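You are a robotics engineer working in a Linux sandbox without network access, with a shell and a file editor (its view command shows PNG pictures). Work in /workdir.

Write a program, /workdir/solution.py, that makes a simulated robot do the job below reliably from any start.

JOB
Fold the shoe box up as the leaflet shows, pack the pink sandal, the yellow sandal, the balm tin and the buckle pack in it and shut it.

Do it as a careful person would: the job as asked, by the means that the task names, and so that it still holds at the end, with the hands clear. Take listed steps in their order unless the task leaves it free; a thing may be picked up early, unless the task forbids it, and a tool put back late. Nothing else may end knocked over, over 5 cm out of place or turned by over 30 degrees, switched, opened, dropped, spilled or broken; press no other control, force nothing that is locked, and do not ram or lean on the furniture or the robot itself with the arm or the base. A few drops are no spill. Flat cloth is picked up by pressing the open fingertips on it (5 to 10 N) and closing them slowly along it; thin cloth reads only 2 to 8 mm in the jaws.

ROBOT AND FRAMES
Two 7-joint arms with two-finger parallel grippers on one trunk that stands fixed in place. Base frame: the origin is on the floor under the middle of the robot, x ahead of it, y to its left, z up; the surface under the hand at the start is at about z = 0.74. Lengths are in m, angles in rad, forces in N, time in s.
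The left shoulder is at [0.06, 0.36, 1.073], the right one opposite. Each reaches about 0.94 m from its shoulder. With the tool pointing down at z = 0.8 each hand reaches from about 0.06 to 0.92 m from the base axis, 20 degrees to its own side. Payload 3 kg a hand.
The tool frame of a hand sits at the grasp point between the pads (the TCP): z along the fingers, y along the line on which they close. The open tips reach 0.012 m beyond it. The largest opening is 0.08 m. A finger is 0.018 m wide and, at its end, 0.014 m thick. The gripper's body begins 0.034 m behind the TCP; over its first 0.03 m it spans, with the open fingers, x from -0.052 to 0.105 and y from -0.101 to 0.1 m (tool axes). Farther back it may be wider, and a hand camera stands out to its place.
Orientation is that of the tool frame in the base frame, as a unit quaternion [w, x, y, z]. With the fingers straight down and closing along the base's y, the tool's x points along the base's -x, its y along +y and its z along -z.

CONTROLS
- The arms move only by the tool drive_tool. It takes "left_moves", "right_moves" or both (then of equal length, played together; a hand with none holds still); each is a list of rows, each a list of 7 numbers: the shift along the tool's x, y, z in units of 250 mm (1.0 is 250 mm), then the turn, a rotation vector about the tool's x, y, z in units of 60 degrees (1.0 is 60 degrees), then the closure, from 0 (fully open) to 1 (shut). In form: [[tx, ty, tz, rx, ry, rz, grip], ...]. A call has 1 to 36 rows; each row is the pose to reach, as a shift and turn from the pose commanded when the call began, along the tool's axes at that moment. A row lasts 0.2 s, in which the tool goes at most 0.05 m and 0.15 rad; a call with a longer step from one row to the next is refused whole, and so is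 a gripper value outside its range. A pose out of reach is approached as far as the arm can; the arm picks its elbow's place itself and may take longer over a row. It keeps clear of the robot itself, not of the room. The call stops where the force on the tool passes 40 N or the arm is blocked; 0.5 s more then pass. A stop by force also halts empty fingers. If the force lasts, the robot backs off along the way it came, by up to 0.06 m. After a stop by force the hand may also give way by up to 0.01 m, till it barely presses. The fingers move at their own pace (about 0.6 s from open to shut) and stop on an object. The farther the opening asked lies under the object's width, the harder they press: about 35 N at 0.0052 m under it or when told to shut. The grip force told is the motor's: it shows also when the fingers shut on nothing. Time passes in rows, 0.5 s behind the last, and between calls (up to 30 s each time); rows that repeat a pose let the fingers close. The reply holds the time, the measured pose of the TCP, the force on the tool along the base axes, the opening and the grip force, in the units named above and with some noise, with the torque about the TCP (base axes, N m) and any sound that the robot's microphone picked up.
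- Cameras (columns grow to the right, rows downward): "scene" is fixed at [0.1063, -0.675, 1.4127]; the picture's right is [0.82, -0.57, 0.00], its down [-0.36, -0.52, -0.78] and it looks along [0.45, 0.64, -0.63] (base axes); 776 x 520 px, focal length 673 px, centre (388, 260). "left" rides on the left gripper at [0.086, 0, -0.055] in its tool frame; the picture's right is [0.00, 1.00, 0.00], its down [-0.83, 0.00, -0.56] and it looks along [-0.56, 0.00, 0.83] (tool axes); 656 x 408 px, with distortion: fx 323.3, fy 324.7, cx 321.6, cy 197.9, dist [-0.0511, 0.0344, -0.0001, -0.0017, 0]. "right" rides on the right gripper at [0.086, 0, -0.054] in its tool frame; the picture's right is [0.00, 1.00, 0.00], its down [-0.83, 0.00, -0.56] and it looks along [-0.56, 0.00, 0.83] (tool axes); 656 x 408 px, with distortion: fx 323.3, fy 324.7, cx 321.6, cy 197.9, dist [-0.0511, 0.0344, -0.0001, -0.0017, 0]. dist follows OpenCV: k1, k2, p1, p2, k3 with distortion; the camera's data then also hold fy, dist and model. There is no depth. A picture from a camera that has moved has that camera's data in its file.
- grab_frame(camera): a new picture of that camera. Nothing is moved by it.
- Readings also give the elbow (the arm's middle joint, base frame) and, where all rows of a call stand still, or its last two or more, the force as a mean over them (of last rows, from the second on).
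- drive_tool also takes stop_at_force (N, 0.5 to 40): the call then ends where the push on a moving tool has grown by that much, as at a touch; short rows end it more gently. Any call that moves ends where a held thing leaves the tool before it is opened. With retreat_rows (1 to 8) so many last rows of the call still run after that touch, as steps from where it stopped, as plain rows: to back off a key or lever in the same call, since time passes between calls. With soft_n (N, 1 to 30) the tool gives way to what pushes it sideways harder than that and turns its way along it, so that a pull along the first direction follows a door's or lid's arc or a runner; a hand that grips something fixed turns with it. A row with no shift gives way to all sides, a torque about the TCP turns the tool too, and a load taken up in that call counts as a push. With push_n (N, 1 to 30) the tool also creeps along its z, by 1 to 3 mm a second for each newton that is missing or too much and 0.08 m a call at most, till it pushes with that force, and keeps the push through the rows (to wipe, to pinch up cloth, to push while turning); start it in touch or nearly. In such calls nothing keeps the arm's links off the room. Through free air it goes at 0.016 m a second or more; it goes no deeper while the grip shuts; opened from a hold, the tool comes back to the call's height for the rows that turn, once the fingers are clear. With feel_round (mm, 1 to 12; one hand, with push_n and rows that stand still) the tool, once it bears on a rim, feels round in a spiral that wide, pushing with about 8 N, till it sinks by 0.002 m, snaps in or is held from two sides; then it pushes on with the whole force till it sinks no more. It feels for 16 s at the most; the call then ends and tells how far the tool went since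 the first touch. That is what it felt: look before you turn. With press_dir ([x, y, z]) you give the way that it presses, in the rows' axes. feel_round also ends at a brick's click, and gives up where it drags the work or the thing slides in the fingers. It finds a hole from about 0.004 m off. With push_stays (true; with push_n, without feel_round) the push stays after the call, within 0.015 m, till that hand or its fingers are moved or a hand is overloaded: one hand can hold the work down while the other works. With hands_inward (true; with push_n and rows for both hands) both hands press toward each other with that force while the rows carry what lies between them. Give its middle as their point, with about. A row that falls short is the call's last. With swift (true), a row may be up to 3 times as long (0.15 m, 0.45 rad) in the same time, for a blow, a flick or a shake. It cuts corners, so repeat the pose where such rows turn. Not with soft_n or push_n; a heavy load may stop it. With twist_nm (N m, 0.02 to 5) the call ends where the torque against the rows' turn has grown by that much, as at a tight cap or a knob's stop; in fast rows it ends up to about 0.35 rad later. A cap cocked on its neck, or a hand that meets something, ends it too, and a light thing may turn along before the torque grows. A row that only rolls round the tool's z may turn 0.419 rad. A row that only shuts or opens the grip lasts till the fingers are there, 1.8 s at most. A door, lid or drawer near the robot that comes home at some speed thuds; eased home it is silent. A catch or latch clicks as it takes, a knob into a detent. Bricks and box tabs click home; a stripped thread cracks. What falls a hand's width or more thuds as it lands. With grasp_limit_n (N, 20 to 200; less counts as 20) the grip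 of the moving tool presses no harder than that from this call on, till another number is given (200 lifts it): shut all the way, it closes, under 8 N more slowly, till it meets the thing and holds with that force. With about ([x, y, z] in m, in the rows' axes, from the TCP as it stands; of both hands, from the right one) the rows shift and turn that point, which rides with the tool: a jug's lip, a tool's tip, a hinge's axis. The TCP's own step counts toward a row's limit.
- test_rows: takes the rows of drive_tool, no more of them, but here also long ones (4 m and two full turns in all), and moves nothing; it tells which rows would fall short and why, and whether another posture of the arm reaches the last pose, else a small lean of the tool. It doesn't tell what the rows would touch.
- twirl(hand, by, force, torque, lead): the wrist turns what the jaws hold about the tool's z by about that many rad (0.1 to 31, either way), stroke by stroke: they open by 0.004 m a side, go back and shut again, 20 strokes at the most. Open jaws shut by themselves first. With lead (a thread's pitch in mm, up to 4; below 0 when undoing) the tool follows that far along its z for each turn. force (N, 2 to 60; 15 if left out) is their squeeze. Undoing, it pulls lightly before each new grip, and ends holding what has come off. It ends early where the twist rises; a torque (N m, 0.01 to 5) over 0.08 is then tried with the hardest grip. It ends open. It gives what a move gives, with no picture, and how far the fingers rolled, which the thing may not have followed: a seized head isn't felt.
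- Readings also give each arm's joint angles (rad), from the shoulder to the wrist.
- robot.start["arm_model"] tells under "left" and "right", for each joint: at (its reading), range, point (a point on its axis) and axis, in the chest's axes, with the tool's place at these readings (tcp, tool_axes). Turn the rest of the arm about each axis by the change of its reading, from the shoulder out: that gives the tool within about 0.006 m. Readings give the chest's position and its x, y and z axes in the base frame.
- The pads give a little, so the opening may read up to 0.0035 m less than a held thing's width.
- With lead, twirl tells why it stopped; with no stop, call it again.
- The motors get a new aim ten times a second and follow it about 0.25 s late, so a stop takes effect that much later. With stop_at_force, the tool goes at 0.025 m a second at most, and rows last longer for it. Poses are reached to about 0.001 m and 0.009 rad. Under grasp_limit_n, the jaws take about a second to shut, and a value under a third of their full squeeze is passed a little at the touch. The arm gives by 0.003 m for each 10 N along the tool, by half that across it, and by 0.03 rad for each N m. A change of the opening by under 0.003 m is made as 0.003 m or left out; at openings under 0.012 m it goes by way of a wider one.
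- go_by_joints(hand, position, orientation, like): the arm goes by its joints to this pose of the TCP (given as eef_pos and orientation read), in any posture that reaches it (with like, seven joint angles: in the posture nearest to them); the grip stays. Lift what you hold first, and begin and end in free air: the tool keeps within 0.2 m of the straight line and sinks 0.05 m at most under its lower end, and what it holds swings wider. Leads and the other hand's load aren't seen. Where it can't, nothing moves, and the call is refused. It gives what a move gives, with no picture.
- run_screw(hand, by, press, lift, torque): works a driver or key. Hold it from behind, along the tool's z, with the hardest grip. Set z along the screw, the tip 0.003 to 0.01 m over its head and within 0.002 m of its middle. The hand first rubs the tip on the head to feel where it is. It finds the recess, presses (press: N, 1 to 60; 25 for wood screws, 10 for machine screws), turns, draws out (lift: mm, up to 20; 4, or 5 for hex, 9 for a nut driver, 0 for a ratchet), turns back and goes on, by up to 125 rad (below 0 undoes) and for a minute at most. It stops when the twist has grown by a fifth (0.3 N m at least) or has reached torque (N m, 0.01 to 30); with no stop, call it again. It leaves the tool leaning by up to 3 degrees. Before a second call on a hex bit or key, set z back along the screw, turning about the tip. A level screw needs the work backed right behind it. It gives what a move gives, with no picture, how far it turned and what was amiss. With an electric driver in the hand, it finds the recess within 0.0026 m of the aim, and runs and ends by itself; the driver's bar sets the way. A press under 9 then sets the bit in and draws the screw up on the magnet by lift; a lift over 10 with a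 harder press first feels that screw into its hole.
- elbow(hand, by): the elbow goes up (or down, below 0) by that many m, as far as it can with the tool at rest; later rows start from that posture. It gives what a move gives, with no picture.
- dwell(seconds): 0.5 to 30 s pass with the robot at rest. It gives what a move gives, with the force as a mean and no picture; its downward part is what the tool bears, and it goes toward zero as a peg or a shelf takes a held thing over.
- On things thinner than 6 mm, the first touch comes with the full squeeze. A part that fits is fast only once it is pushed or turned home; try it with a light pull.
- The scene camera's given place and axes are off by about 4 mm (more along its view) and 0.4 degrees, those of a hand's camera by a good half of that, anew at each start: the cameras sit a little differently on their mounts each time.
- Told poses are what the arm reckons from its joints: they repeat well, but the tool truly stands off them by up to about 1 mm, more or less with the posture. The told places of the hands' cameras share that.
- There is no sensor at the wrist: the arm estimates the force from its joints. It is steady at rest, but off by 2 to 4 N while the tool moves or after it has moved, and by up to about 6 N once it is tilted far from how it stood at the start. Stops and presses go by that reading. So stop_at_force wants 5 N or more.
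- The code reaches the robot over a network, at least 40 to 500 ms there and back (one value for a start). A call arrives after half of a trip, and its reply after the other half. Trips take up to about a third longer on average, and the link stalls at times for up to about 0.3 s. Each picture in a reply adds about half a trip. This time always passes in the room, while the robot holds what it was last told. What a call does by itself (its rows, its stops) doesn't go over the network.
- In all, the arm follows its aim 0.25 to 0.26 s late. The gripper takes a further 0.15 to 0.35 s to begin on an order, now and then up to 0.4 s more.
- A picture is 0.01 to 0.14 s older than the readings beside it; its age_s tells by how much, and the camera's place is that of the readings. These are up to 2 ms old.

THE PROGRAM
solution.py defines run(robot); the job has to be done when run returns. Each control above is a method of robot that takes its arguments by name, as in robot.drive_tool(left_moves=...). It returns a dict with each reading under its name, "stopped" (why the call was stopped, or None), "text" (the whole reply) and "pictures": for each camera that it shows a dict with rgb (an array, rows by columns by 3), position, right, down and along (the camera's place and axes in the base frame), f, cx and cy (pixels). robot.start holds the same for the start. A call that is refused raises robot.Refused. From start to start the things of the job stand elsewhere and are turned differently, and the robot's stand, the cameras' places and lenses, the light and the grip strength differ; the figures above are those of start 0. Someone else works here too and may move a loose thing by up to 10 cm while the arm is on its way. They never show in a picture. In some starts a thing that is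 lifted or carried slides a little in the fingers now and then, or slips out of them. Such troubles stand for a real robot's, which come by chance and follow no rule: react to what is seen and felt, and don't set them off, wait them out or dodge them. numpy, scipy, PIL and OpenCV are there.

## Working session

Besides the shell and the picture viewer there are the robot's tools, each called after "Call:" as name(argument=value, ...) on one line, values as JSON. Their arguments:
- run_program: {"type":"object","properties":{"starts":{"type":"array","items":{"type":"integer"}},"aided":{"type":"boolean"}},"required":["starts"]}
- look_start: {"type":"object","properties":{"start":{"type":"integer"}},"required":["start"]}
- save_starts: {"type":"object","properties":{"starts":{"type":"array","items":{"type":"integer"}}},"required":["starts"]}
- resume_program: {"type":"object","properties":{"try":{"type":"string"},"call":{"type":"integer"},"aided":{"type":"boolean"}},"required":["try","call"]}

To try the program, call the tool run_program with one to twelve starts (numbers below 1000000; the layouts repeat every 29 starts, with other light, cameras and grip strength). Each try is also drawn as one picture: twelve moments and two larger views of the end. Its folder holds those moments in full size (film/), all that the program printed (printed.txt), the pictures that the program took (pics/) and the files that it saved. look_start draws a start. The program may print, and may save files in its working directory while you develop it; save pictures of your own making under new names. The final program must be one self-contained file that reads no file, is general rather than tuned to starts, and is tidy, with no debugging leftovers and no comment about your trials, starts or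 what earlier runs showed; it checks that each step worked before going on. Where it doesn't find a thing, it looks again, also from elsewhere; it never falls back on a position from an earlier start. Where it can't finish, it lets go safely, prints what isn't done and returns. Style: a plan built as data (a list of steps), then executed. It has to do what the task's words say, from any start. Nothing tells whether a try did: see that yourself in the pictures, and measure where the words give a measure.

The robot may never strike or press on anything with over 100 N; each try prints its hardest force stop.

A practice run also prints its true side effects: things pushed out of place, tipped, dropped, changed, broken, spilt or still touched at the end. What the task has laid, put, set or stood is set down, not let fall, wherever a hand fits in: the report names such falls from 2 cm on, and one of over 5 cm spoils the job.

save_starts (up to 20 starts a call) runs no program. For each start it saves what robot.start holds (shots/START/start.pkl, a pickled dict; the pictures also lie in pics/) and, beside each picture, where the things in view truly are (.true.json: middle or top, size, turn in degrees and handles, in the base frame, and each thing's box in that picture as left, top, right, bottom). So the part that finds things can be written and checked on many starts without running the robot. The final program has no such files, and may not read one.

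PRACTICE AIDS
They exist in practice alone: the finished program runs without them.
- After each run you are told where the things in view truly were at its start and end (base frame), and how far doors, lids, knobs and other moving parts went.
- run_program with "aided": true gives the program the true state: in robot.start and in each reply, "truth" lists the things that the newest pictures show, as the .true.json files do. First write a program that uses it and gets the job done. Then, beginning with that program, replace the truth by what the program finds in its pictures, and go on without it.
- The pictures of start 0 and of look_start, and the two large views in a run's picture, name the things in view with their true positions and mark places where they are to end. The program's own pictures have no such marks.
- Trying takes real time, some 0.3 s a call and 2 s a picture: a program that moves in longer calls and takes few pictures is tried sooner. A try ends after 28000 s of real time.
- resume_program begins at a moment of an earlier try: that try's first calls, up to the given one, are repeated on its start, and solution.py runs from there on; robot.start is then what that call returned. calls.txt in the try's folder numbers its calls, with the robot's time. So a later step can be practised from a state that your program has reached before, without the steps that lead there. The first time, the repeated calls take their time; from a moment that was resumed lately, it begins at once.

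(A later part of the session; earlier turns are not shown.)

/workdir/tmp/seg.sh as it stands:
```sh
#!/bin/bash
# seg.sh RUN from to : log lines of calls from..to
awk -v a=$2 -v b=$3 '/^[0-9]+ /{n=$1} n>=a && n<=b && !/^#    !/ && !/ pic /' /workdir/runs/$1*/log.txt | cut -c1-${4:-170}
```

```bash
cd /workdir; cat src/f_job.py src/j_plan.py; tmp/seg.sh 088_start26 128 146 220
```

```text
# ---------------------------------------------------------------------------------------------------- the job's state

LOOKOUT = {'left': Pose(vec(0, 160, 150), ACROSS['left']), 'right': Pose(vec(0, -280, 150), ACROSS['right'])}
SURVEY_ROUNDS = [[(410, 260, 390, 25), (500, 300, 340, 0)], [(450, 150, 420, 15), (560, 380, 380, 10)],
                 [(380, 380, 340, 20), (660, 240, 350, 0)]]


def check(condition, complaint):
    if not condition:
        raise Trouble(complaint)


@dataclass(frozen=True)
class Hold:
    """How one hand keeps the blank in place while the other folds: by pressing on it or by gripping its front wall."""
    hand: str
    pose: Pose
    grips: bool = False
    crowded: bool = False   # the folding arm, too, has to turn its elbow out of the way


ON_FLOOR = Hold('right', Pose(vec(0, -48, 18), rx(16) @ ACROSS['right'], 70))
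BETWEEN_SIDES = Hold('right', Pose(vec(0, -62, 18), rx(20) @ DOWN, 0))
ON_LID = Hold('right', Pose(vec(0, -195, 18), rx(8) @ ACROSS['right'], 70))
ON_LID_ROOT = Hold('left', Pose(vec(0, -149, 18.4), rx(-20) @ ACROSS['left'], 70))
ON_INNER_WALL = Hold('left', Pose(vec(0, 167, 18), rx(-14) @ ACROSS['left'], 70))
BY_FRONT_WALL = Hold('left', Pose(vec(0, 78, 30), DOWN, 40), grips=True)


class Job:
    """The robot and all that it knows of the scene."""

    def __init__(self, robot):
        self.robot, self.arms = robot, Arms(robot)
        self.cameras = {hand: Camera(np.zeros(6)) for hand in HANDS}
        self.box = self.table = self.work_pose = None
        self.things = {}        # the pose of each thing that lies on the table
        self.handled = set()    # the things that a hand has gone for in order to pack them
        self.locked = set()     # the creases that the tabs hold fast
        self.carried = None     # the hand that holds a thing, and the pose in which it took it
        self.holding = None     # the hold last taken on the blank
        self.surveys = 0
        self.outcomes = [{}]    # what the creases worked on since the last look may have come to

    def view(self, hand):
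        return View(self.cameras[hand], self.robot.grab_frame(camera=hand)['pictures'][hand])

    def angle(self, name):
        return self.box.angles[name]

    def safe_height(self):
        """The height at which the fingers pass over the whole box."""
        return max(110, max(polygon[:, 2].max() for polygon in self.box.polygons()) + 40) if self.box else 300

    def attempt(self, hand, path, **options):
        return self.arms.attempt({hand: [pose.within(self.box.pose) for pose in path]}, **options)

    def go(self, hand, path, **options):
        """Drives a hand along poses given in the box frame."""
        self.arms.drive({hand: [pose.within(self.box.pose) for pose in path]}, **options)

    def work(self, hand, path, **options):
        """As go, for strokes against the holding hand; a jolt stops both hands, and both then take up their work again."""
        for _ in range(2):
            if not self.attempt(hand, path, **options):
                return
            self.press()
            reached = seen_from(self.box.pose, self.arms.aim[hand].place)
            path = path[np.argmin([np.linalg.norm(pose.place - reached) for pose in path]):]
        self.go(hand, path, **options)

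    def go_both(self, left, right, **options):
        self.arms.drive({hand: [pose.within(self.box.pose) for pose in path] for hand, path in zip(HANDS, (left, right))}, **options)

    def travel(self, **goals):
        height = self.safe_height()
        self.arms.travel({hand: goal.within(self.box.pose) for hand, goal in goals.items()}, height)

    def lookout(self, hand):
        return LOOKOUT[hand].at_height(max(LOOKOUT[hand].place[2], self.safe_height()))

    def survey_views(self):
        """Pictures of the whole table from high up, from other places at each call."""
        views = []
        for x, y, z, lean in SURVEY_ROUNDS[self.surveys % len(SURVEY_ROUNDS)]:
            self.arms.travel({hand: Pose(vec(x, side * y, z), ry(lean) @ DOWN) for hand, side in zip(HANDS, (1, -1))}, 340)
            views += [self.view(hand) for hand in HANDS]
        self.surveys += 1
        return views

    def find_things(self, views, names):
        """Notes where the views show the named things; returns the names of those not seen."""
        poses = {name: spot(name, views, ROOM) for name in names}
        self.things |= {name: pose for name, pose in poses.items() if pose is not None}
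        return [name for name, pose in poses.items() if pose is None]

    def expect(self, *outcomes):
        """Each outcome gives likely angles of the creases about to be worked on; the next look decides among them."""
        self.outcomes = outcomes

    def look(self, hands):
        """Brings the box's pose and angles up to date."""
        views = [self.view(hand) for hand in hands]
        fits = [track_box(views, Box(self.box.pose, self.box.angles | outcome), list(outcome), self.locked, self.table.leaflet_x)
                for outcome in self.outcomes]
        box, met, mismatch = min(fits, key=lambda fit: fit[2])
        check(len(met) > 40 and mismatch < 0.2, 'the box is not seen as it should be')
        self.box, self.outcomes = box, [{}]
        return views

    def look_from_lookout(self, hand):
        self.travel(**{hand: self.lookout(hand)})
        return self.look([hand])

    def hold(self, hold):
        """Sends the other hand to its lookout, looks, and takes hold of the blank."""
        worker, = set(HANDS) - {hold.hand}
        self.arms.spread_elbow(hold.hand)
        (self.arms.spread_elbow if hold.crowded else self.arms.raise_elbow)(worker)
        self.travel(**{worker: self.lookout(worker), hold.hand: hold.pose.at_height(self.safe_height())})
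        self.look([worker])
        self.holding = hold
        if hold.grips:
            self.go(hold.hand, [hold.pose.shifted(z=50), hold.pose, hold.pose.opened(0)])
            check(5 < self.arms.measured(hold.hand).gap < 14, 'the front wall is not in the jaws')
        else:
            self.go(hold.hand, [hold.pose.shifted(z=z) for z in (72, 17, 4, 1, 0, -1, -2, -3, -4)])
            self.press()

    def press(self):
        hand = self.holding.hand
        if not self.holding.grips:
            self.arms.drive({hand: [self.arms.aim[hand]] * 6}, push_n=22, push_stays=True)

    def let_go(self, hold):
        if hold.grips:
            self.go(hold.hand, [hold.pose.opened(30)] * 3)
        self.arms.lift([hold.hand], 110)

    def withdraw(self):
        """Puts back what is carried, opens the jaws and takes both hands straight up and aside."""
        arms = self.arms
        if self.carried:
            (hand, taken), self.carried = self.carried, None
            arms.attempt({hand: level_way(hand, arms.aim[hand], taken, max(arms.aim[hand].place[2], taken.place[2] + 20))}, step=25)
            arms.attempt({hand: [arms.aim[hand].at_height(taken.place[2] - 1.5)]}, stop_at_force=7)
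        for hand in HANDS:
            gap = arms.measured(hand).gap
            if gap > 2 and arms.aim[hand].gap < gap - 2:
                arms.jaws(hand, min(WIDE, gap + 12), grasp_limit_n=FULL_GRIP)
        for hand in 2 * sorted(HANDS, key=lambda hand: -arms.aim[hand].place[2]):
            arms.lift([hand], self.safe_height())
        for hand in HANDS:
            arms.raise_elbow(hand)
        if self.box:
            self.travel(**{hand: self.lookout(hand) for hand in HANDS})


# ---------------------------------------------------------------------------------------------------- getting ready

def survey(job):
    """Finds the blank, the things and the free part of the table, and calibrates the hand cameras on the blank."""
    views = job.survey_views()
    job.box = find_blank(views)
    check(job.box, 'the blank is not in sight')
    job.arms.travel({hand: LOOKOUT[hand].at_height(190).within(job.box.pose) for hand in HANDS}, 190)
    close = [job.view(hand) for hand in HANDS]
    job.box, _ = fit_edges(views + close, job.box, cameras=list(job.cameras.values()))
    check(all(len(fit_edges([view], job.box)[1]) > 150 for view in close), 'the blank has moved between the pictures')
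    missing = [name for name in job.find_things(views, SHAPES) if name not in job.things]
    check(not missing, f'not found: {", ".join(missing)}')
    footprints = [SHAPES[name].footprint(pose) for name, pose in job.things.items()]
    job.table = Table(views, job.box.polygons() + footprints)
    job.work_pose = job.table.work_pose(footprints, cramped_y=52)


# ---------------------------------------------------------------------------------------------------- the plan

PLAN = [
    ('find the blank and the things', survey),
    ('make room for folding', clear_the_way),
    ('square the blank up', square_up),
    ('prise up the near side', prise, 'near side'),
    ('prise up the far side', prise, 'far side'),
    ('stand the far side up', crease_side, 'far side'),
    ('stand the near side up', crease_side, 'near side'),
    ('fold the near front ear in', fold_ear, 'near front ear'),
    ('fold the far front ear in', fold_ear, 'far front ear'),
    ('fold the near back ear in', fold_ear, 'near back ear'),
    ('fold the far back ear in', fold_ear, 'far back ear'),
    ('stand the front wall up', raise_front),
    ('roll the inner wall in till its tabs click', close_front),
    ('make room for the right arm', shift_for_wings),
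    ('prise up the near wing', prise, 'near wing'),
    ('fold the near wing', crease_wing, 'near wing'),
    ('prise up the far wing', prise, 'far wing'),
    ('fold the far wing', crease_wing, 'far wing'),
    ('prise up the flap', prise, 'flap'),
    ('fold the flap', crease_flap),
    ('raise the back wall and the lid', raise_lid),
    ('pack the pink sandal', pack, 'pink sandal', 48, -5),
    ('pack the yellow sandal', pack, 'yellow sandal', -48, -3),
    ('make room between the sandals', part_sandals),
    ('pack the balm tin', pack, 'balm tin', 0, -35),
    ('pack the buckle pack', pack, 'buckle pack', 0, 26),
    ('shut the lid', shut_lid),
]
TRIES = 6


def carry_out(job, title, action, *arguments):
    """Runs a step, again after each trouble; tells whether it worked in the end."""
    for _ in range(TRIES):
        try:
            action(job, *arguments)
            return True
        except Trouble as trouble:
            print(f'{title}: {trouble}')
        try:
            job.withdraw()
        except Trouble as trouble:
            print(f'taking the hands away: {trouble}')
    return False


def run(robot):
    job = Job(robot)
    for number, step in enumerate(PLAN):
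        if not carry_out(job, *step):
            print('Not done: ' + '; '.join(title for title, *_ in PLAN[number:]))
            return
    print('The box is folded, packed and shut.')
128 236s swing:1168 | l [-28.6 0.1 30.5] F[-3.1 1.2 8.1] g80.0 | r [1.3 -194.2 15.9] F[-3.1 -2.3 22.6] g69.0 | q[0.5 0.5 0. 2.3 -0.1 0.3 -1. ] [-0.5 0.9 0.9 2.2 -1.1 0.6 -0.4]
129 239s swing:1169 | l [-88.5 0.6 83.9] F[-2.2 0.5 -0.6] g80.0 | r [1.3 -194.2 15.9] F[-2.3 -2.2 18.9] g69.0 | q[0.6 0.3 0. 2.5 -0.1 0.3 -0.9] [-0.5 0.9 0.9 2.2 -1.1 0.6 -0.4]
130 240s crease_side:1177 | l [-88.7 0.3 110.1] F[-1.7 1.6 -0.5] g80.0 | r [1.3 -194.2 15.9] F[-2.9 -2.4 22.7] g69.0 | q[0.6 0.2 0. 2.5 -0.1 0.4 -0.9] [-0.5 0.9 0.9 2.2 -1.1 0.6 -0.4]
131 242s crease_side:1177 | l [0.8 159.9 150.1] F[-0.8 0.7 -0.7] g80.0 | r [1.3 -194.2 15.9] F[-3.3 -1.6 20.9] g69.0 | q[0.3 0.1 -0.1 2.4 0. 0.6 -1.4] [-0.5 0.9 0.9 2.2 -1.1 0.6 -0.4]
#    132 look22 d[2.8 0.2] -0.4 err [ 0.5 -2.3] 0.0 ns=94 nfe=-38(-37) nbe=-37(-37)
# 7 @132 242s fold the near front ear in
133 244s hold:913 | l [-3.2 159.7 150. ] F[-0.7 1.2 -1.3] g80.0 | r [-1.2 -194.4 100.9] F[-0.3 -1.3 0.1] g69.0 | q[0.3 0.1 -0.1 2.4 0. 0.6 -1.4] [-0.7 0.8 1.1 2.2 -1. 0.7 -0.5]
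134 245s hold:913 | l [1.2 160.6 149.9] F[-0.8 -0. 1. ] g80.0 | r [-0. -194.3 110.2] F[-0.5 -1.6 0.3] g69.0 | q[0.3 0.2 -0.1 2.4 0. 0.6 -1.4] [-0.7 0.8 1.1 2.2 -0.9 0.7 -0.5]
#    135 look23 d[-0.6 -0. ] 0.0 err [-0.1 -1.4] 0.0
136 248s hold:920 | l [1.7 160.3 150.1] F[-0.1 -0. 0.9] g80.0 | r [-0.1 -195.2 16.1] F[-1.9 -0.6 5. ] g69.0 | q[0.3 0.2 -0.1 2.4 0. 0.6 -1.4] [-0.5 0.9 0.9 2.2 -1.1 0.6 -0.4]
137 250s press:926 | l [1.4 160.3 150.3] F[-0.2 -0. 0.9] g80.0 | r [0.4 -194.8 15.8] F[-5.7 -5.9 20.8] g69.0 | q[0.3 0.2 -0.1 2.4 0. 0.6 -1.4] [-0.5 0.9 0.9 2.2 -1.1 0.6 -0.4]
138 251s fold_ear:1197 | l [-105.5 112.2 96.5] F[0.4 0.4 -0.4] g80.0 | r [0.4 -194.8 15.8] F[-5.5 -5.2 20.2] g69.0 | q[0.4 0.1 0. 2.7 0. 0.3 -1.2] [-0.5 0.9 0.9 2.2 -1.1 0.6 -0.4]
139 256s fold_ear:1198 | l [-27.3 73.6 36.8] F[-2.7 21.8 3.9] g80.0 | r [3.6 -199. 15.9] F[-0.7 -14. 20. ] g69.2 | q[0.4 0.4 0. 2.4 0. 0.3 -1.2] [-0.5 0.9 0.9 2.2 -1.1 0.6 -0.4]
140 261s fold_ear:1199 | l [-27.6 73.4 36.1] F[-3.8 22.1 4.6] g80.0 | r [3.6 -199. 15.8] F[-0.2 -13.9 19.6] g69.2 | q[0.4 0.4 0. 2.4 0. 0.3 -1.2] [-0.5 0.9 0.9 2.2 -1.1 0.6 -0.4]
141 263s fold_ear:1200 | l [-30.9 118.2 96.3] F[0.2 0.5 -2. ] g80.0 | r [3.6 -196.6 15.9] F[0.6 -8.3 20.5] g69.0 | q[0.3 0.2 0. 2.5 0. 0.4 -1.3] [-0.5 0.9 0.9 2.2 -1.1 0.6 -0.4]
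142 264s fold_ear:1201 | l [-30.4 118.3 110.4] F[0.4 0.4 -1.5] g80.0 | r [3.6 -196.6 15.9] F[0.2 -8.1 20.7] g69.0 | q[0.3 0.2 0. 2.5 0. 0.5 -1.3] [-0.5 0.9 0.9 2.2 -1.1 0.6 -0.4]
143 265s fold_ear:1201 | l [-0.5 159.8 150.6] F[-0.2 0.3 0.2] g80.0 | r [3.6 -196.6 15.9] F[-0.4 -8.5 21.3] g69.0 | q[0.3 0.1 -0. 2.4 0. 0.6 -1.4] [-0.5 0.9 0.9 2.2 -1.1 0.6 -0.4]
#    144 look24 d[-5.1 -6.3] 2.7 err [ 0.7 -1.6] -0.3 nfe=85(54)
# 8 @144 265s fold the far front ear in
145 267s hold:913 | l [12.6 165.7 150.1] F[1.2 1.3 0.3] g80.0 | r [-3.9 -187.9 101.5] F[0.5 0.4 -0.4] g69.0 | q[0.3 0.1 -0. 2.4 0. 0.6 -1.4] [-0.7 0.8 1.1 2.2 -0.9 0.7 -0.5]
146 268s hold:913 | l [-0.2 159.9 150. ] F[1.4 -0. 0.3] g80.0 | r [0.2 -193.9 109.8] F[-0. -0.9 -0.6] g69.0 | q[0.3 0.1 -0. 2.5 0. 0.6 -1.3] [-0.7 0.8 1.1 2.2 -0.9 0.7 -0.6]
```

```bash
cd /workdir; cat src/a_head.py src/c_box.py; cat src/z_dev.py; cat tmp/seg.sh tmp/sum.sh tmp/rests.sh; ls; ls runs 2>/dev/null | tail -12
```

```text
"""Folds the shoe box from its flat blank, packs four things in it and shuts it.

Lengths are in mm and angles in degrees.  The room frame is the robot's base frame with its origin raised to the
table top.  The box frame has its origin under the middle of the box's floor, u pointing away from the robot and
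v toward the front wall, which lies to the robot's left.
"""
from contextlib import suppress
from dataclasses import dataclass, replace

import cv2
import numpy as np
from scipy.optimize import least_squares
from scipy.spatial.transform import Rotation

TABLE_HEIGHT = 740.0
HANDS = ('left', 'right')


class Trouble(Exception):
    """A step did not work."""


def vec(*values):
    return np.array(values, float)


def sin(degrees):
    return np.sin(np.radians(degrees))


def cos(degrees):
    return np.cos(np.radians(degrees))


def wrap(degrees, period=360):
    return (degrees + period / 2) % period - period / 2


def turn_about(axis, degrees):
    return cv2.Rodrigues(np.asarray(axis, float) * np.radians(degrees))[0]


X, Y, Z = np.eye(3)


def rx(degrees):
    return turn_about(X, degrees)


def ry(degrees):
    return turn_about(Y, degrees)


def rz(degrees):
    return turn_about(Z, degrees)


def placed(pose, points):
    """Takes points (2D or 3D) from the frame that stands at pose = (x, y, yaw) into the room."""
    points = np.asarray(points, float)
    size = points.shape[-1]
    return points @ rz(pose[2])[:size, :size].T + vec(pose[0], pose[1], 0)[:size]


def seen_from(pose, points):
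    """The inverse of placed."""
    points = np.asarray(points, float)
    size = points.shape[-1]
    return (points - vec(pose[0], pose[1], 0)[:size]) @ rz(pose[2])[:size, :size]


def rectangle(x0, x1, y0, y1):
    return vec((x0, y0), (x1, y0), (x1, y1), (x0, y1))


def descend(cost, start, steps, halvings):
    """Pattern search; returns the best values and their cost."""
    best, steps = np.array(start, float), np.array(steps, float)
    lowest = cost(best)
    for _ in range(halvings):
        improved = True
        while improved:
            improved = False
            for step in np.vstack([np.diag(steps), -np.diag(steps)]):
                value = cost(best + step)
                if value < lowest:
                    best, lowest, improved = best + step, value, True
        steps /= 2
    return best, lowest


# ---------------------------------------------------------------------------------------------------- the box

HALF_CARD = 1.5
FAR, NEAR = 1, -1


@dataclass
class Panel:
    """A piece of the blank, in the flat blank's (u, v)."""
    parent: str
    outward: np.ndarray     # from its crease toward its free edge
    crease: float           # the crease's distance from the box's middle
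    outline: np.ndarray
    cuts: list              # the outline's sides that are cut edges


def blank_panels():
    def mirrored(half):
        return half + [(-u, v) for u, v in reversed(half)]

    panels = {
        'floor': Panel(None, Z, 0, rectangle(-106.5, 106.5, -81.5, 81.5), []),
        'front wall': Panel('floor', Y, 81.5, rectangle(-107.4, 107.4, 81.5, 130.5), [1, 3]),
        'wall top': Panel('front wall', Y, 130.5, rectangle(-104, 104, 130.5, 137.3), []),
        'inner wall': Panel('wall top', Y, 137.3, vec(*mirrored(
            [(104, 137.3), (101, 185), (77, 185), (75, 188), (43, 188), (41, 185)])), [0, 1, 3, 5, 7, 9, 10]),
        'back wall': Panel('floor', -Y, 81.5, rectangle(-106, 106, -130.7, -81.5), [1, 3]),
        'lid': Panel('back wall', -Y, 130.7, rectangle(-102, 102, -283.7, -130.7), []),
        'flap': Panel('lid', -Y, 283.7, vec(*mirrored([(97.3, -283.7), (85.7, -324.4)])), [0, 1, 2]),
    }
    for end, name in ((FAR, 'far'), (NEAR, 'near')):
        flip = vec(end, 1)
        panels[f'{name} side'] = Panel('floor', end * X, 106.5, flip * rectangle(106.5, 155.7, -78.5, 78.5), [1])
        panels[f'{name} front ear'] = Panel(f'{name} side', Y, 78.5, flip * vec(
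            (110, 78.5), (153.7, 78.5), (153.7, 119), (143.3, 138.7), (110, 138.7)), [1, 2, 3])
        panels[f'{name} back ear'] = Panel(f'{name} side', -Y, 78.5, flip * vec(
            (110, -78.5), (153.7, -78.5), (153.7, -116), (143, -134.6), (110, -134.6)), [1, 2, 3])
        panels[f'{name} wing'] = Panel('lid', end * X, 102, flip * vec(
            (102, -135.5), (109.5, -138), (119, -144), (130.5, -157.5), (143.2, -181), (143.2, -261), (102, -277.4)),
            [1, 2, 3, 4, 5])
    return panels


PANELS = blank_panels()


def edge_marks():
    """Points along the blank's cut edges and creases: panel, crease ('' at a cut), place, direction, outward normal."""
    marks = []

    def along_edge(panel, crease, a, b, outward):
        length = np.linalg.norm(b - a)
        for s in np.linspace(3, length - 3, max(2, int(length / 4))):
            marks.append((panel, crease, (*(a + s * (b - a) / length), HALF_CARD), (*(b - a) / length, 0), outward))

    for name, panel in PANELS.items():
        sense = np.sign(cv2.contourArea(panel.outline.astype(np.float32), oriented=True))
        for side in panel.cuts:
            a, b = np.roll(panel.outline, -side, axis=0)[:2]
            along_edge(name, '', a, b, sense * vec(b[1] - a[1], a[0] - b[0], 0) / np.linalg.norm(b - a))
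        if panel.parent:
            a, b = panel.outline[np.abs(panel.outline @ panel.outward[:2] - panel.crease) < 0.1]
            for owner, outward in ((name, -panel.outward), (panel.parent, panel.outward)):
                along_edge(owner, name, a + outward[:2], b + outward[:2], outward)
    return [np.array(column) for column in zip(*marks)]


MARK_PANEL, MARK_CREASE, MARK_PLACE, MARK_ALONG, MARK_OUT = edge_marks()
MARKS_OF = {name: np.flatnonzero(MARK_PANEL == name) for name in PANELS}


class Box:
    """Where the box stands and how far each of its creases is folded."""

    def __init__(self, pose, angles=None):
        self.pose = np.array(pose, float)
        self.angles = dict(angles or dict.fromkeys(PANELS, 0.0))

    def varied(self, names, values):
        """A copy with the pose and the named creases' angles taken from values."""
        return Box(values[:3], self.angles | dict(zip(names, values[3:])))

    def values(self, names):
        return np.r_[self.pose, [self.angles[name] for name in names]]

    def frames(self):
        """For each panel the turn and shift that take its flat coordinates into the room."""
        frames = {None: (rz(self.pose[2]), vec(*self.pose[:2], 0))}
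        for name, panel in PANELS.items():
            turn, shift = frames[panel.parent]
            if self.angles[name]:
                fold = turn_about((panel.outward[1], -panel.outward[0], 0), self.angles[name])
                pivot = panel.outward * panel.crease + HALF_CARD * Z
                turn, shift = turn @ fold, shift + turn @ (pivot - fold @ pivot)
            frames[name] = turn, shift
        del frames[None]
        return frames

    def polygons(self):
        return [PANELS[name].outline @ turn[:, :2].T + HALF_CARD * turn[:, 2] + shift
                for name, (turn, shift) in self.frames().items()]

    def marks(self, eye, offsets=0):
        """The edge marks in the room, each on that face of the card which looks toward the eye."""
        flat = MARK_PLACE + offsets
        points = np.empty_like(flat)
        for name, (turn, shift) in self.frames().items():
            facing = np.sign((eye - shift) @ turn[:, 2] - HALF_CARD)
            points[MARKS_OF[name]] = (flat[MARKS_OF[name]] + facing * HALF_CARD * Z) @ turn.T + shift
        return points

    def hides(self, eye, points):
        """Which of the points some panel hides from the eye."""
        hidden = np.zeros(len(points), bool)
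        for name, (turn, shift) in self.frames().items():
            start, ends = (eye - shift) @ turn - HALF_CARD * Z, (points - shift) @ turn - HALF_CARD * Z
            behind = np.flatnonzero(ends[:, 2] * np.sign(start[2]) < -0.5)
            crossings = ends[behind] + (start - ends[behind]) * (ends[behind, 2:] / (ends[behind, 2:] - start[2]))
            outline = PANELS[name].outline.astype(np.float32)
            hidden[behind] |= np.array([cv2.pointPolygonTest(outline, (u, v), True) > -2 for u, v, _ in crossings], bool)
        return hidden


class Silhouette:
    """Compares the card seen in some views with the outline that a guess of the box would have in them."""

    def __init__(self, views, chart, leaflet_x=np.inf):
        self.chart, self.layers = chart, []
        for view in views:
            eye = view.frame()[0]
            nearness = eye[2] ** 2 / (eye[2] ** 2 + ((chart.points - eye[:2]) ** 2).sum(2))
            teal = view.charted(view.teal, chart) * nearness * (chart.points[..., 0] < leaflet_x)
            table = view.charted(view.table, chart) * nearness
            self.layers.append((view, teal.sum(), table - teal))

    def mismatch(self, box):
        """The area in which guess and pictures disagree, as a share of the card that is seen."""
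        polygons = box.polygons()
        wrong = sum(seen + layer[self.chart.paint([view.shadow(polygon) for polygon in polygons])].sum()
                    for view, seen, layer in self.layers)
        return wrong / (1 + sum(seen for _, seen, _ in self.layers))

    def fit(self, box, names, step):
        values, _ = descend(lambda values: self.mismatch(box.varied(names, values)), box.values(names),
                            [step, step, step / 4] + [8] * len(names), int(np.log2(step)) + 1)
        return box.varied(names, values)

    def scan(self, box, name):
        """The best angle of one crease over its whole range; a tie goes to the angle expected."""
        guesses = [box.varied([name], [*box.pose, angle]) for angle in range(-40 if 'ear' in name else 0, 140, 5)]
        return min(guesses, key=lambda guess: self.mismatch(guess) + 2e-5 * abs(guess.angles[name] - box.angles[name]))


def find_edges(view, box, reach):
    """Where the card's colour ends, within reach (pixels) of each visible mark: marks, pixels and normals."""
    eye = view.frame()[0]
    points = box.marks(eye)
    pixels = view.project(points)
    along = view.project(box.marks(eye, MARK_ALONG)) - pixels
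    normals = along[:, ::-1] * (1, -1) / (np.linalg.norm(along, axis=1, keepdims=True) + 1e-9)
    spread = ((view.project(box.marks(eye, MARK_OUT)) - pixels) * normals).sum(1)
    normals *= np.sign(spread)[:, None]
    steps = np.arange(-reach - 2, reach + 2.1, 0.5)
    lines = pixels[:, None] + steps[:, None] * normals[:, None]
    colour, teal = sample(view.green_over_red, lines), sample(view.teal, lines)
    inside = sample(np.ones_like(view.light), lines).min(1) > 0.99
    drop = (colour[:, :-4] - colour[:, 4:]) / (np.abs(colour[:, :-4]) + 25)
    slope = (colour[:, :-4] - colour[:, 4:]) * (teal[:, :-4] > 0.5) * (drop > 0.2)
    best = (slope * np.exp(-0.5 * (steps[2:-2] / reach) ** 2))[:, 1:-1].argmax(1) + 1
    before, peak, after = (np.take_along_axis(colour[:, :-4] - colour[:, 4:], best[:, None] + k, 1)[:, 0] for k in (-1, 0, 1))
    offset = steps[2:-2][best] + 0.25 * np.clip((after - before) / np.maximum(2 * peak - before - after, 1e-3), -2, 2)
    found = inside & (slope[np.arange(len(best)), best] > 0) & (np.abs(spread) > 0.2)
    found &= np.isin(MARK_CREASE, [''] + [name for name, angle in box.angles.items() if angle > 45])
    found &= ~box.hides(eye, points) & ~box.hides(eye, box.marks(eye, -3 * MARK_OUT))
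    return np.flatnonzero(found), (pixels + offset[:, None] * normals)[found], normals[found]


def fit_edges(views, box, names=(), cameras=()):
    """Fits the pose, the named creases and the cameras' mounts to the card's cut edges; counts the marks met."""
    start = np.r_[box.values(names), *(camera.mount for camera in cameras)]
    prior = np.r_[box.values(names), np.zeros(6 * len(cameras))]
    doubt = np.r_[5, 5, 2, [4] * len(names), [0.7, 0.7, 0.7, 0.08, 0.08, 0.08] * len(cameras)]

    def adopt(values):
        for k, camera in enumerate(cameras):
            camera.mount = values[3 + len(names) + 6 * k:][:6].copy()
        return box.varied(names, values)

    def misses(values):
        guess = adopt(values)
        return [((view.project(guess.marks(view.frame()[0])[marks]) - pixels) * normals).sum(1)
                for view, (marks, pixels, normals) in zip(views, edges)]

    def residuals(values):
        miss = np.concatenate(misses(values))
        return np.r_[np.sign(miss) * softness * np.sqrt(np.log1p((miss / softness) ** 2)), (values - prior) / doubt]

    for reach, softness in ((10, 3.0), (5, 1.2), (3, 0.6)):
        edges = [find_edges(view, adopt(start), reach) for view in views]
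        start = least_squares(residuals, start, x_scale=doubt, max_nfev=8).x
    met = np.concatenate([marks[np.abs(miss) < 1.5] for (marks, _, _), miss in zip(edges, misses(start))])
    return adopt(start), met


def find_blank(views):
    """The flat blank, looked for all over the table; None if there is too little card in sight."""
    chart = Chart(100, 1000, -650, 650, 4)
    teal = np.max([view.charted(view.teal, chart) for view in views], axis=0) > 0.5
    count, labels, stats, _ = cv2.connectedComponentsWithStats(teal.astype(np.uint8))
    if count < 2 or stats[1:, cv2.CC_STAT_AREA].max() * chart.cell ** 2 < 70000:
        return None
    middle = chart.points[labels == 1 + stats[1:, cv2.CC_STAT_AREA].argmax()].mean(0)
    silhouette = Silhouette(views, chart)
    guesses = [Box((*placed((*middle, yaw), (0, 60)), yaw)) for yaw in range(-180, 180, 15)]
    fits = [silhouette.fit(guess, [], 8) for guess in sorted(guesses, key=silhouette.mismatch)[:4]]
    return fit_edges(views, min(fits, key=silhouette.mismatch))[0]


def track_box(views, box, moved, locked, leaflet_x):
    """Follows the box into new views; the creases named in moved may stand at any angle, those in locked stay."""
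    silhouette = Silhouette(views, Chart.around(placed(box.pose, (0, -60)), 450, 3), leaflet_x)
    box = silhouette.fit(box, [], 16)
    for _ in range(2 if moved else 0):
        for name in moved:
            box = silhouette.scan(box, name)
        box = silhouette.fit(box, moved, 4)
    box, met = fit_edges(views, box, [name for name in PANELS if (name in moved or box.angles[name]) and name not in locked])
    return box, met, silhouette.mismatch(box)


# ======== dev only
import pickle, time, base64, zlib, sys, traceback
np.set_printoptions(suppress=True, precision=1, linewidth=200)
SHORT = {'far side': 'ls', 'near side': 'rs'}
def tname(n): return 'shoe box ' + n.replace('far', 'left').replace('near', 'right').replace('wing', 'lid wing').replace('flap', 'lid flap')
def short(n): return ''.join(w[0] for w in n.split()) if ' ' in n else n[:3]
class Spy:
    def __init__(s, robot, n): s.r = robot; s.n = n; s.start = robot.start; s.Refused = robot.Refused; s.shots = []; s.T = {}; s.fresh = {}; s.job = None; s.log = open('log.txt', 'w'); s.clock = 0
    def __getattr__(s, name):
        def f(**kw):
            r = getattr(s.r, name)(**kw); s.n += 1
            if name == 'grab_frame':
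                T = r.get('truth', []); T = T['things'] if isinstance(T, dict) else T
                for t in T: s.T[t['name']] = t; s.fresh[t['name']] = t
                p = dict(r['pictures'][kw['camera']]); p['rgb'] = cv2.imencode('.webp', p['rgb'], [cv2.IMWRITE_WEBP_QUALITY, 97])[1] if False else p['rgb']
                s.shots.append(dict(n=s.n, cam=kw['camera'], pic=p, truth=T)); s.log.write(f'{s.n} pic {len(s.shots) - 1} {kw["camera"]}\n')
            else:
                s.clock = r['clock']; fr = s.job.box.pose if s.job.box else ORIGIN; fn = sys._getframe(1)
                while fn.f_code.co_name in ('call', 'attempt', 'drive', 'go', 'travel', 'lift', 'wait', 'look_from_lookout', 'carry', 'work', 'go_both', 'jaws'): fn = fn.f_back
                o = ''.join(f" | {h[0]} {seen_from(fr, np.array(r[h + '_eef_pos']) * 1000 - 740 * Z)} F{np.array(r[h + '_force']) @ rz(fr[2])} g{r[h + '_finger_gap'] * 1000:.1f}" for h in HANDS) + ' | q' + ' '.join(str(np.array(r[h + '_joint angles'])) for h in HANDS)
                s.log.write(f"{s.n} {r['clock']:.0f}s {fn.f_code.co_name}:{fn.f_lineno}{o}\n".replace('  ', ' ').replace('  ', ' ').replace('[ ', '['))
                for ln in r['text'].split('\n'):
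                    if not ln.startswith(('left_', 'right_', 'chest', 'clock', 'stops so', 'truth')) and 'joints allow' not in ln and 'as much as was asked' not in ln and ln.strip():
                        s.log.write('   ! ' + ln[:300] + '\n')
                        if 'meet' in ln: s.log.write(f"   ! {r['left_joint angles']} {r['right_joint angles']} {r['left_elbow']} {r['right_elbow']}\n")
                        if ('push' not in ln[:25] or 'stopped' in ln) and 'elbow' not in fn.f_code.co_name: say(f'   ! {s.n} {fn.f_code.co_name}:{fn.f_lineno} {ln[:150]}')
            return r
        return f
NOTES = []
def say(t): NOTES.append(t); SPY.log.write('# ' + t + '\n'); SPY.log.flush()
_look = Job.look
def look(job, hands):
    outcomes = job.outcomes
    SPY.fresh = {}; before = Box(job.box.pose, job.box.angles); k = len(SPY.shots)
    LOOKS.append(dict(shots=list(range(k, k + len(hands))), pose=before.pose, angles=before.angles, outcomes=outcomes, leaflet=job.table.leaflet_x, cams={h: (c.mount, c.tint) for h, c in job.cameras.items()}))
    r = _look(job, hands); b = job.box; t = SPY.fresh.get('shoe box'); o = ''
    if t: o = f"err {seen_from((*(np.array(t['centre'][:2]) * 1000), t['yaw'] - 180), b.pose[:2])} {wrap(b.pose[2] - t['yaw'] + 180):.1f}" + (f" TILT {t['tilt']}" if t['tilt'] else '')
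    ex = [e for o in outcomes for e in o]
    for n, a in b.angles.items():
        tr = SPY.fresh.get(tname(n), {}).get('now')
        if n in ex or (tr is not None and abs(tr - a) > 9) or abs(a - before.angles[n]) > 4: o += f" {short(n)}={a:.0f}" + (f"({tr:.0f})" if tr is not None else '')
    say(f'   {SPY.n} look{k} d{seen_from(before.pose, b.pose[:2])} {b.pose[2] - before.pose[2]:.1f} {o}')
    return r
Job.look = look
LOOKS = []
def peek(job, hand, names, tag=''):
    SPY.fresh = {}; SPY.grab_frame(camera=hand); t = SPY.fresh.get('shoe box'); m = job.arms.measured(hand)
    o = f"   {SPY.n} peek{len(SPY.shots) - 1} {tag} at {seen_from(job.box.pose, m.place)} F{job.arms.force(hand) @ rz(job.box.pose[2])} g{m.gap:.1f}"
    if t: o += f" box {seen_from(job.box.pose, np.array(t['centre'][:2]) * 1000)} tilt {t['tilt']}"
    if not names: o = o.split(' RF')[0] + ''.join(f" {n[:4]}{seen_from((*(np.array(t['centre'][:2]) * 1000), t['yaw'] - 180), np.array(SPY.fresh[n]['centre'][:2]) * 1000)}" for n in SHAPES if n in SPY.fresh and t and np.hypot(*(np.array(SPY.fresh[n]['centre'][:2]) - t['centre'][:2])) < 0.13)
    say(o + ''.join(f" {short(n)}={SPY.fresh.get(tname(n), {}).get('now')}" for n in names))
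def run(robot):
    global SPY, print
    number = 0; SPY = Spy(robot, 0); job = SPY.job = Job(SPY); first = 0; states = {}; t0 = time.time(); print = lambda t: say('>> ' + t)
    if RESUME:
        st = min(pickle.loads(zlib.decompress(base64.b64decode(RESUME))), key=lambda st: abs(st['clock'] - robot.start['clock']) + sum(np.linalg.norm(a[0] - job.arms.measured(h).place) for h, a in st['aim'].items())); SPY.clock = robot.start['clock']; first = st['step']; SPY.n = st['n']
        job.box = Box(*st['box']); job.table = Table.__new__(Table); job.table.__dict__ = st['table']
        job.cameras = {h: Camera(*c) for h, c in st['cams'].items()}; job.arms.aim |= {h: Pose(*a) for h, a in st['aim'].items()}; job.__dict__.update(st['rest'])
    try:
        for number, step in list(enumerate(PLAN))[first:LAST + 1]:
            if job.table: states[number] = dict(step=number, n=SPY.n, clock=SPY.clock, box=(job.box.pose.copy(), dict(job.box.angles)), table=job.table.__dict__, cams={h: (c.mount, c.tint) for h, c in job.cameras.items()},
                aim={h: (a.place, a.turn, a.gap) for h, a in job.arms.aim.items()}, rest=pickle.loads(pickle.dumps({k: v for k, v in job.__dict__.items() if k not in ('robot', 'arms', 'cameras', 'box', 'table', 'holding')})))
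            say(f'{number} @{SPY.n} {SPY.clock:.0f}s {step[0]}')
            if not carry_out(job, *step): say('FAILED'); break
            if number == 0: say(f'   box {job.box.pose} work {job.work_pose} edge {job.table.edge:.0f} margin {job.table.margin(job.work_pose):.0f}')
        else: say('END')
        if AFTER: AFTER(job)
    except Exception: say(traceback.format_exc()[-900:])
    open('notes.txt', 'w').write('\n'.join(NOTES) + '\n')
    sys.stdout.write(f'{NOTES[-1]} in step {number}, {sum(n.startswith(">>") for n in NOTES)} troubles, {time.time() - t0:.0f}s real\n')
    pickle.dump(dict(states=states, looks=LOOKS), open('states.pkl', 'wb'))
    for s in SPY.shots: s['pic']['rgb'] = cv2.imencode('.jpg', s['pic']['rgb'], [cv2.IMWRITE_JPEG_QUALITY, 97, cv2.IMWRITE_JPEG_SAMPLING_FACTOR, cv2.IMWRITE_JPEG_SAMPLING_FACTOR_444])[1]
    pickle.dump(SPY.shots, open('shots.pkl', 'wb'))
def PEEK(job, hand, tag, names=('back wall', 'lid', 'flap', 'near wing', 'far wing')):
    if PEEKING and hand == 'over': hand = 'left'; job.travel(left=Pose(vec(0, 0, 200), DOWN))
    if PEEKING: peek(job, hand, names, tag + f' RF{job.arms.force("right") @ rz(job.box.pose[2])}')
PEEKING = False; RESUME = None; LAST = 99; AFTER = None
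#!/bin/bash
# seg.sh RUN from to : log lines of calls from..to
awk -v a=$2 -v b=$3 '/^[0-9]+ /{n=$1} n>=a && n<=b && !/^#    !/ && !/ pic /' /workdir/runs/$1*/log.txt | cut -c1-${4:-170}
#!/bin/bash
# sum.sh n : troubles of the last n runs
date; for d in $(ls -dt /workdir/runs/*/ | head -${1:-1} | sort); do echo "== $(basename $d) $(cat $d/printed.txt | tail -1)"; awk '/^[0-9]+ @/{s=$1" "$2} /^>>|^ +!|box \[|Error/{print "  ["s"] "$0}' $d/notes.txt | grep -v -E "heard|touch|push grew" | cut -c1-${2:-170} | head -${3:-14}; done
#!/bin/bash
for d in /workdir/runs/$1_*; do echo -n "$(basename $d | sed 's/_start/:/') "; awk '/^[0-9]+ @/{s=$1} /40 N/{printf " !"} (s==3||s==4||s==14||s==16||s==18) && /(ns|fs|nw|fw|fla)=/{ if (s!=p) printf " |%s", s; p=s; match($0,/d\[[^]]*\] [-0-9.]+/); a=substr($0,RSTART+2,RLENGTH-2); gsub(/\]/,"",a); split(a,q," "); match($0,/(ns|fs|nw|fw|fla)=[-0-9]+\([-0-9]+\)/); b=substr($0,RSTART,RLENGTH); sub(/.*\(/,"",b); sub(/\)/,"",b); printf " %.0f,%.1f>%s", q[1], q[3], b}' $d/notes.txt; echo; done
build.py
data
dev
pics
runs
shots
solution.py
src
start0
tmp
tools_montage.py
tools_truth.py
087_start26
087_start5
088_start0
088_start1
088_start12
088_start15
088_start2
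088_start21
088_start26
088_start4
088_start5
088_start6
```

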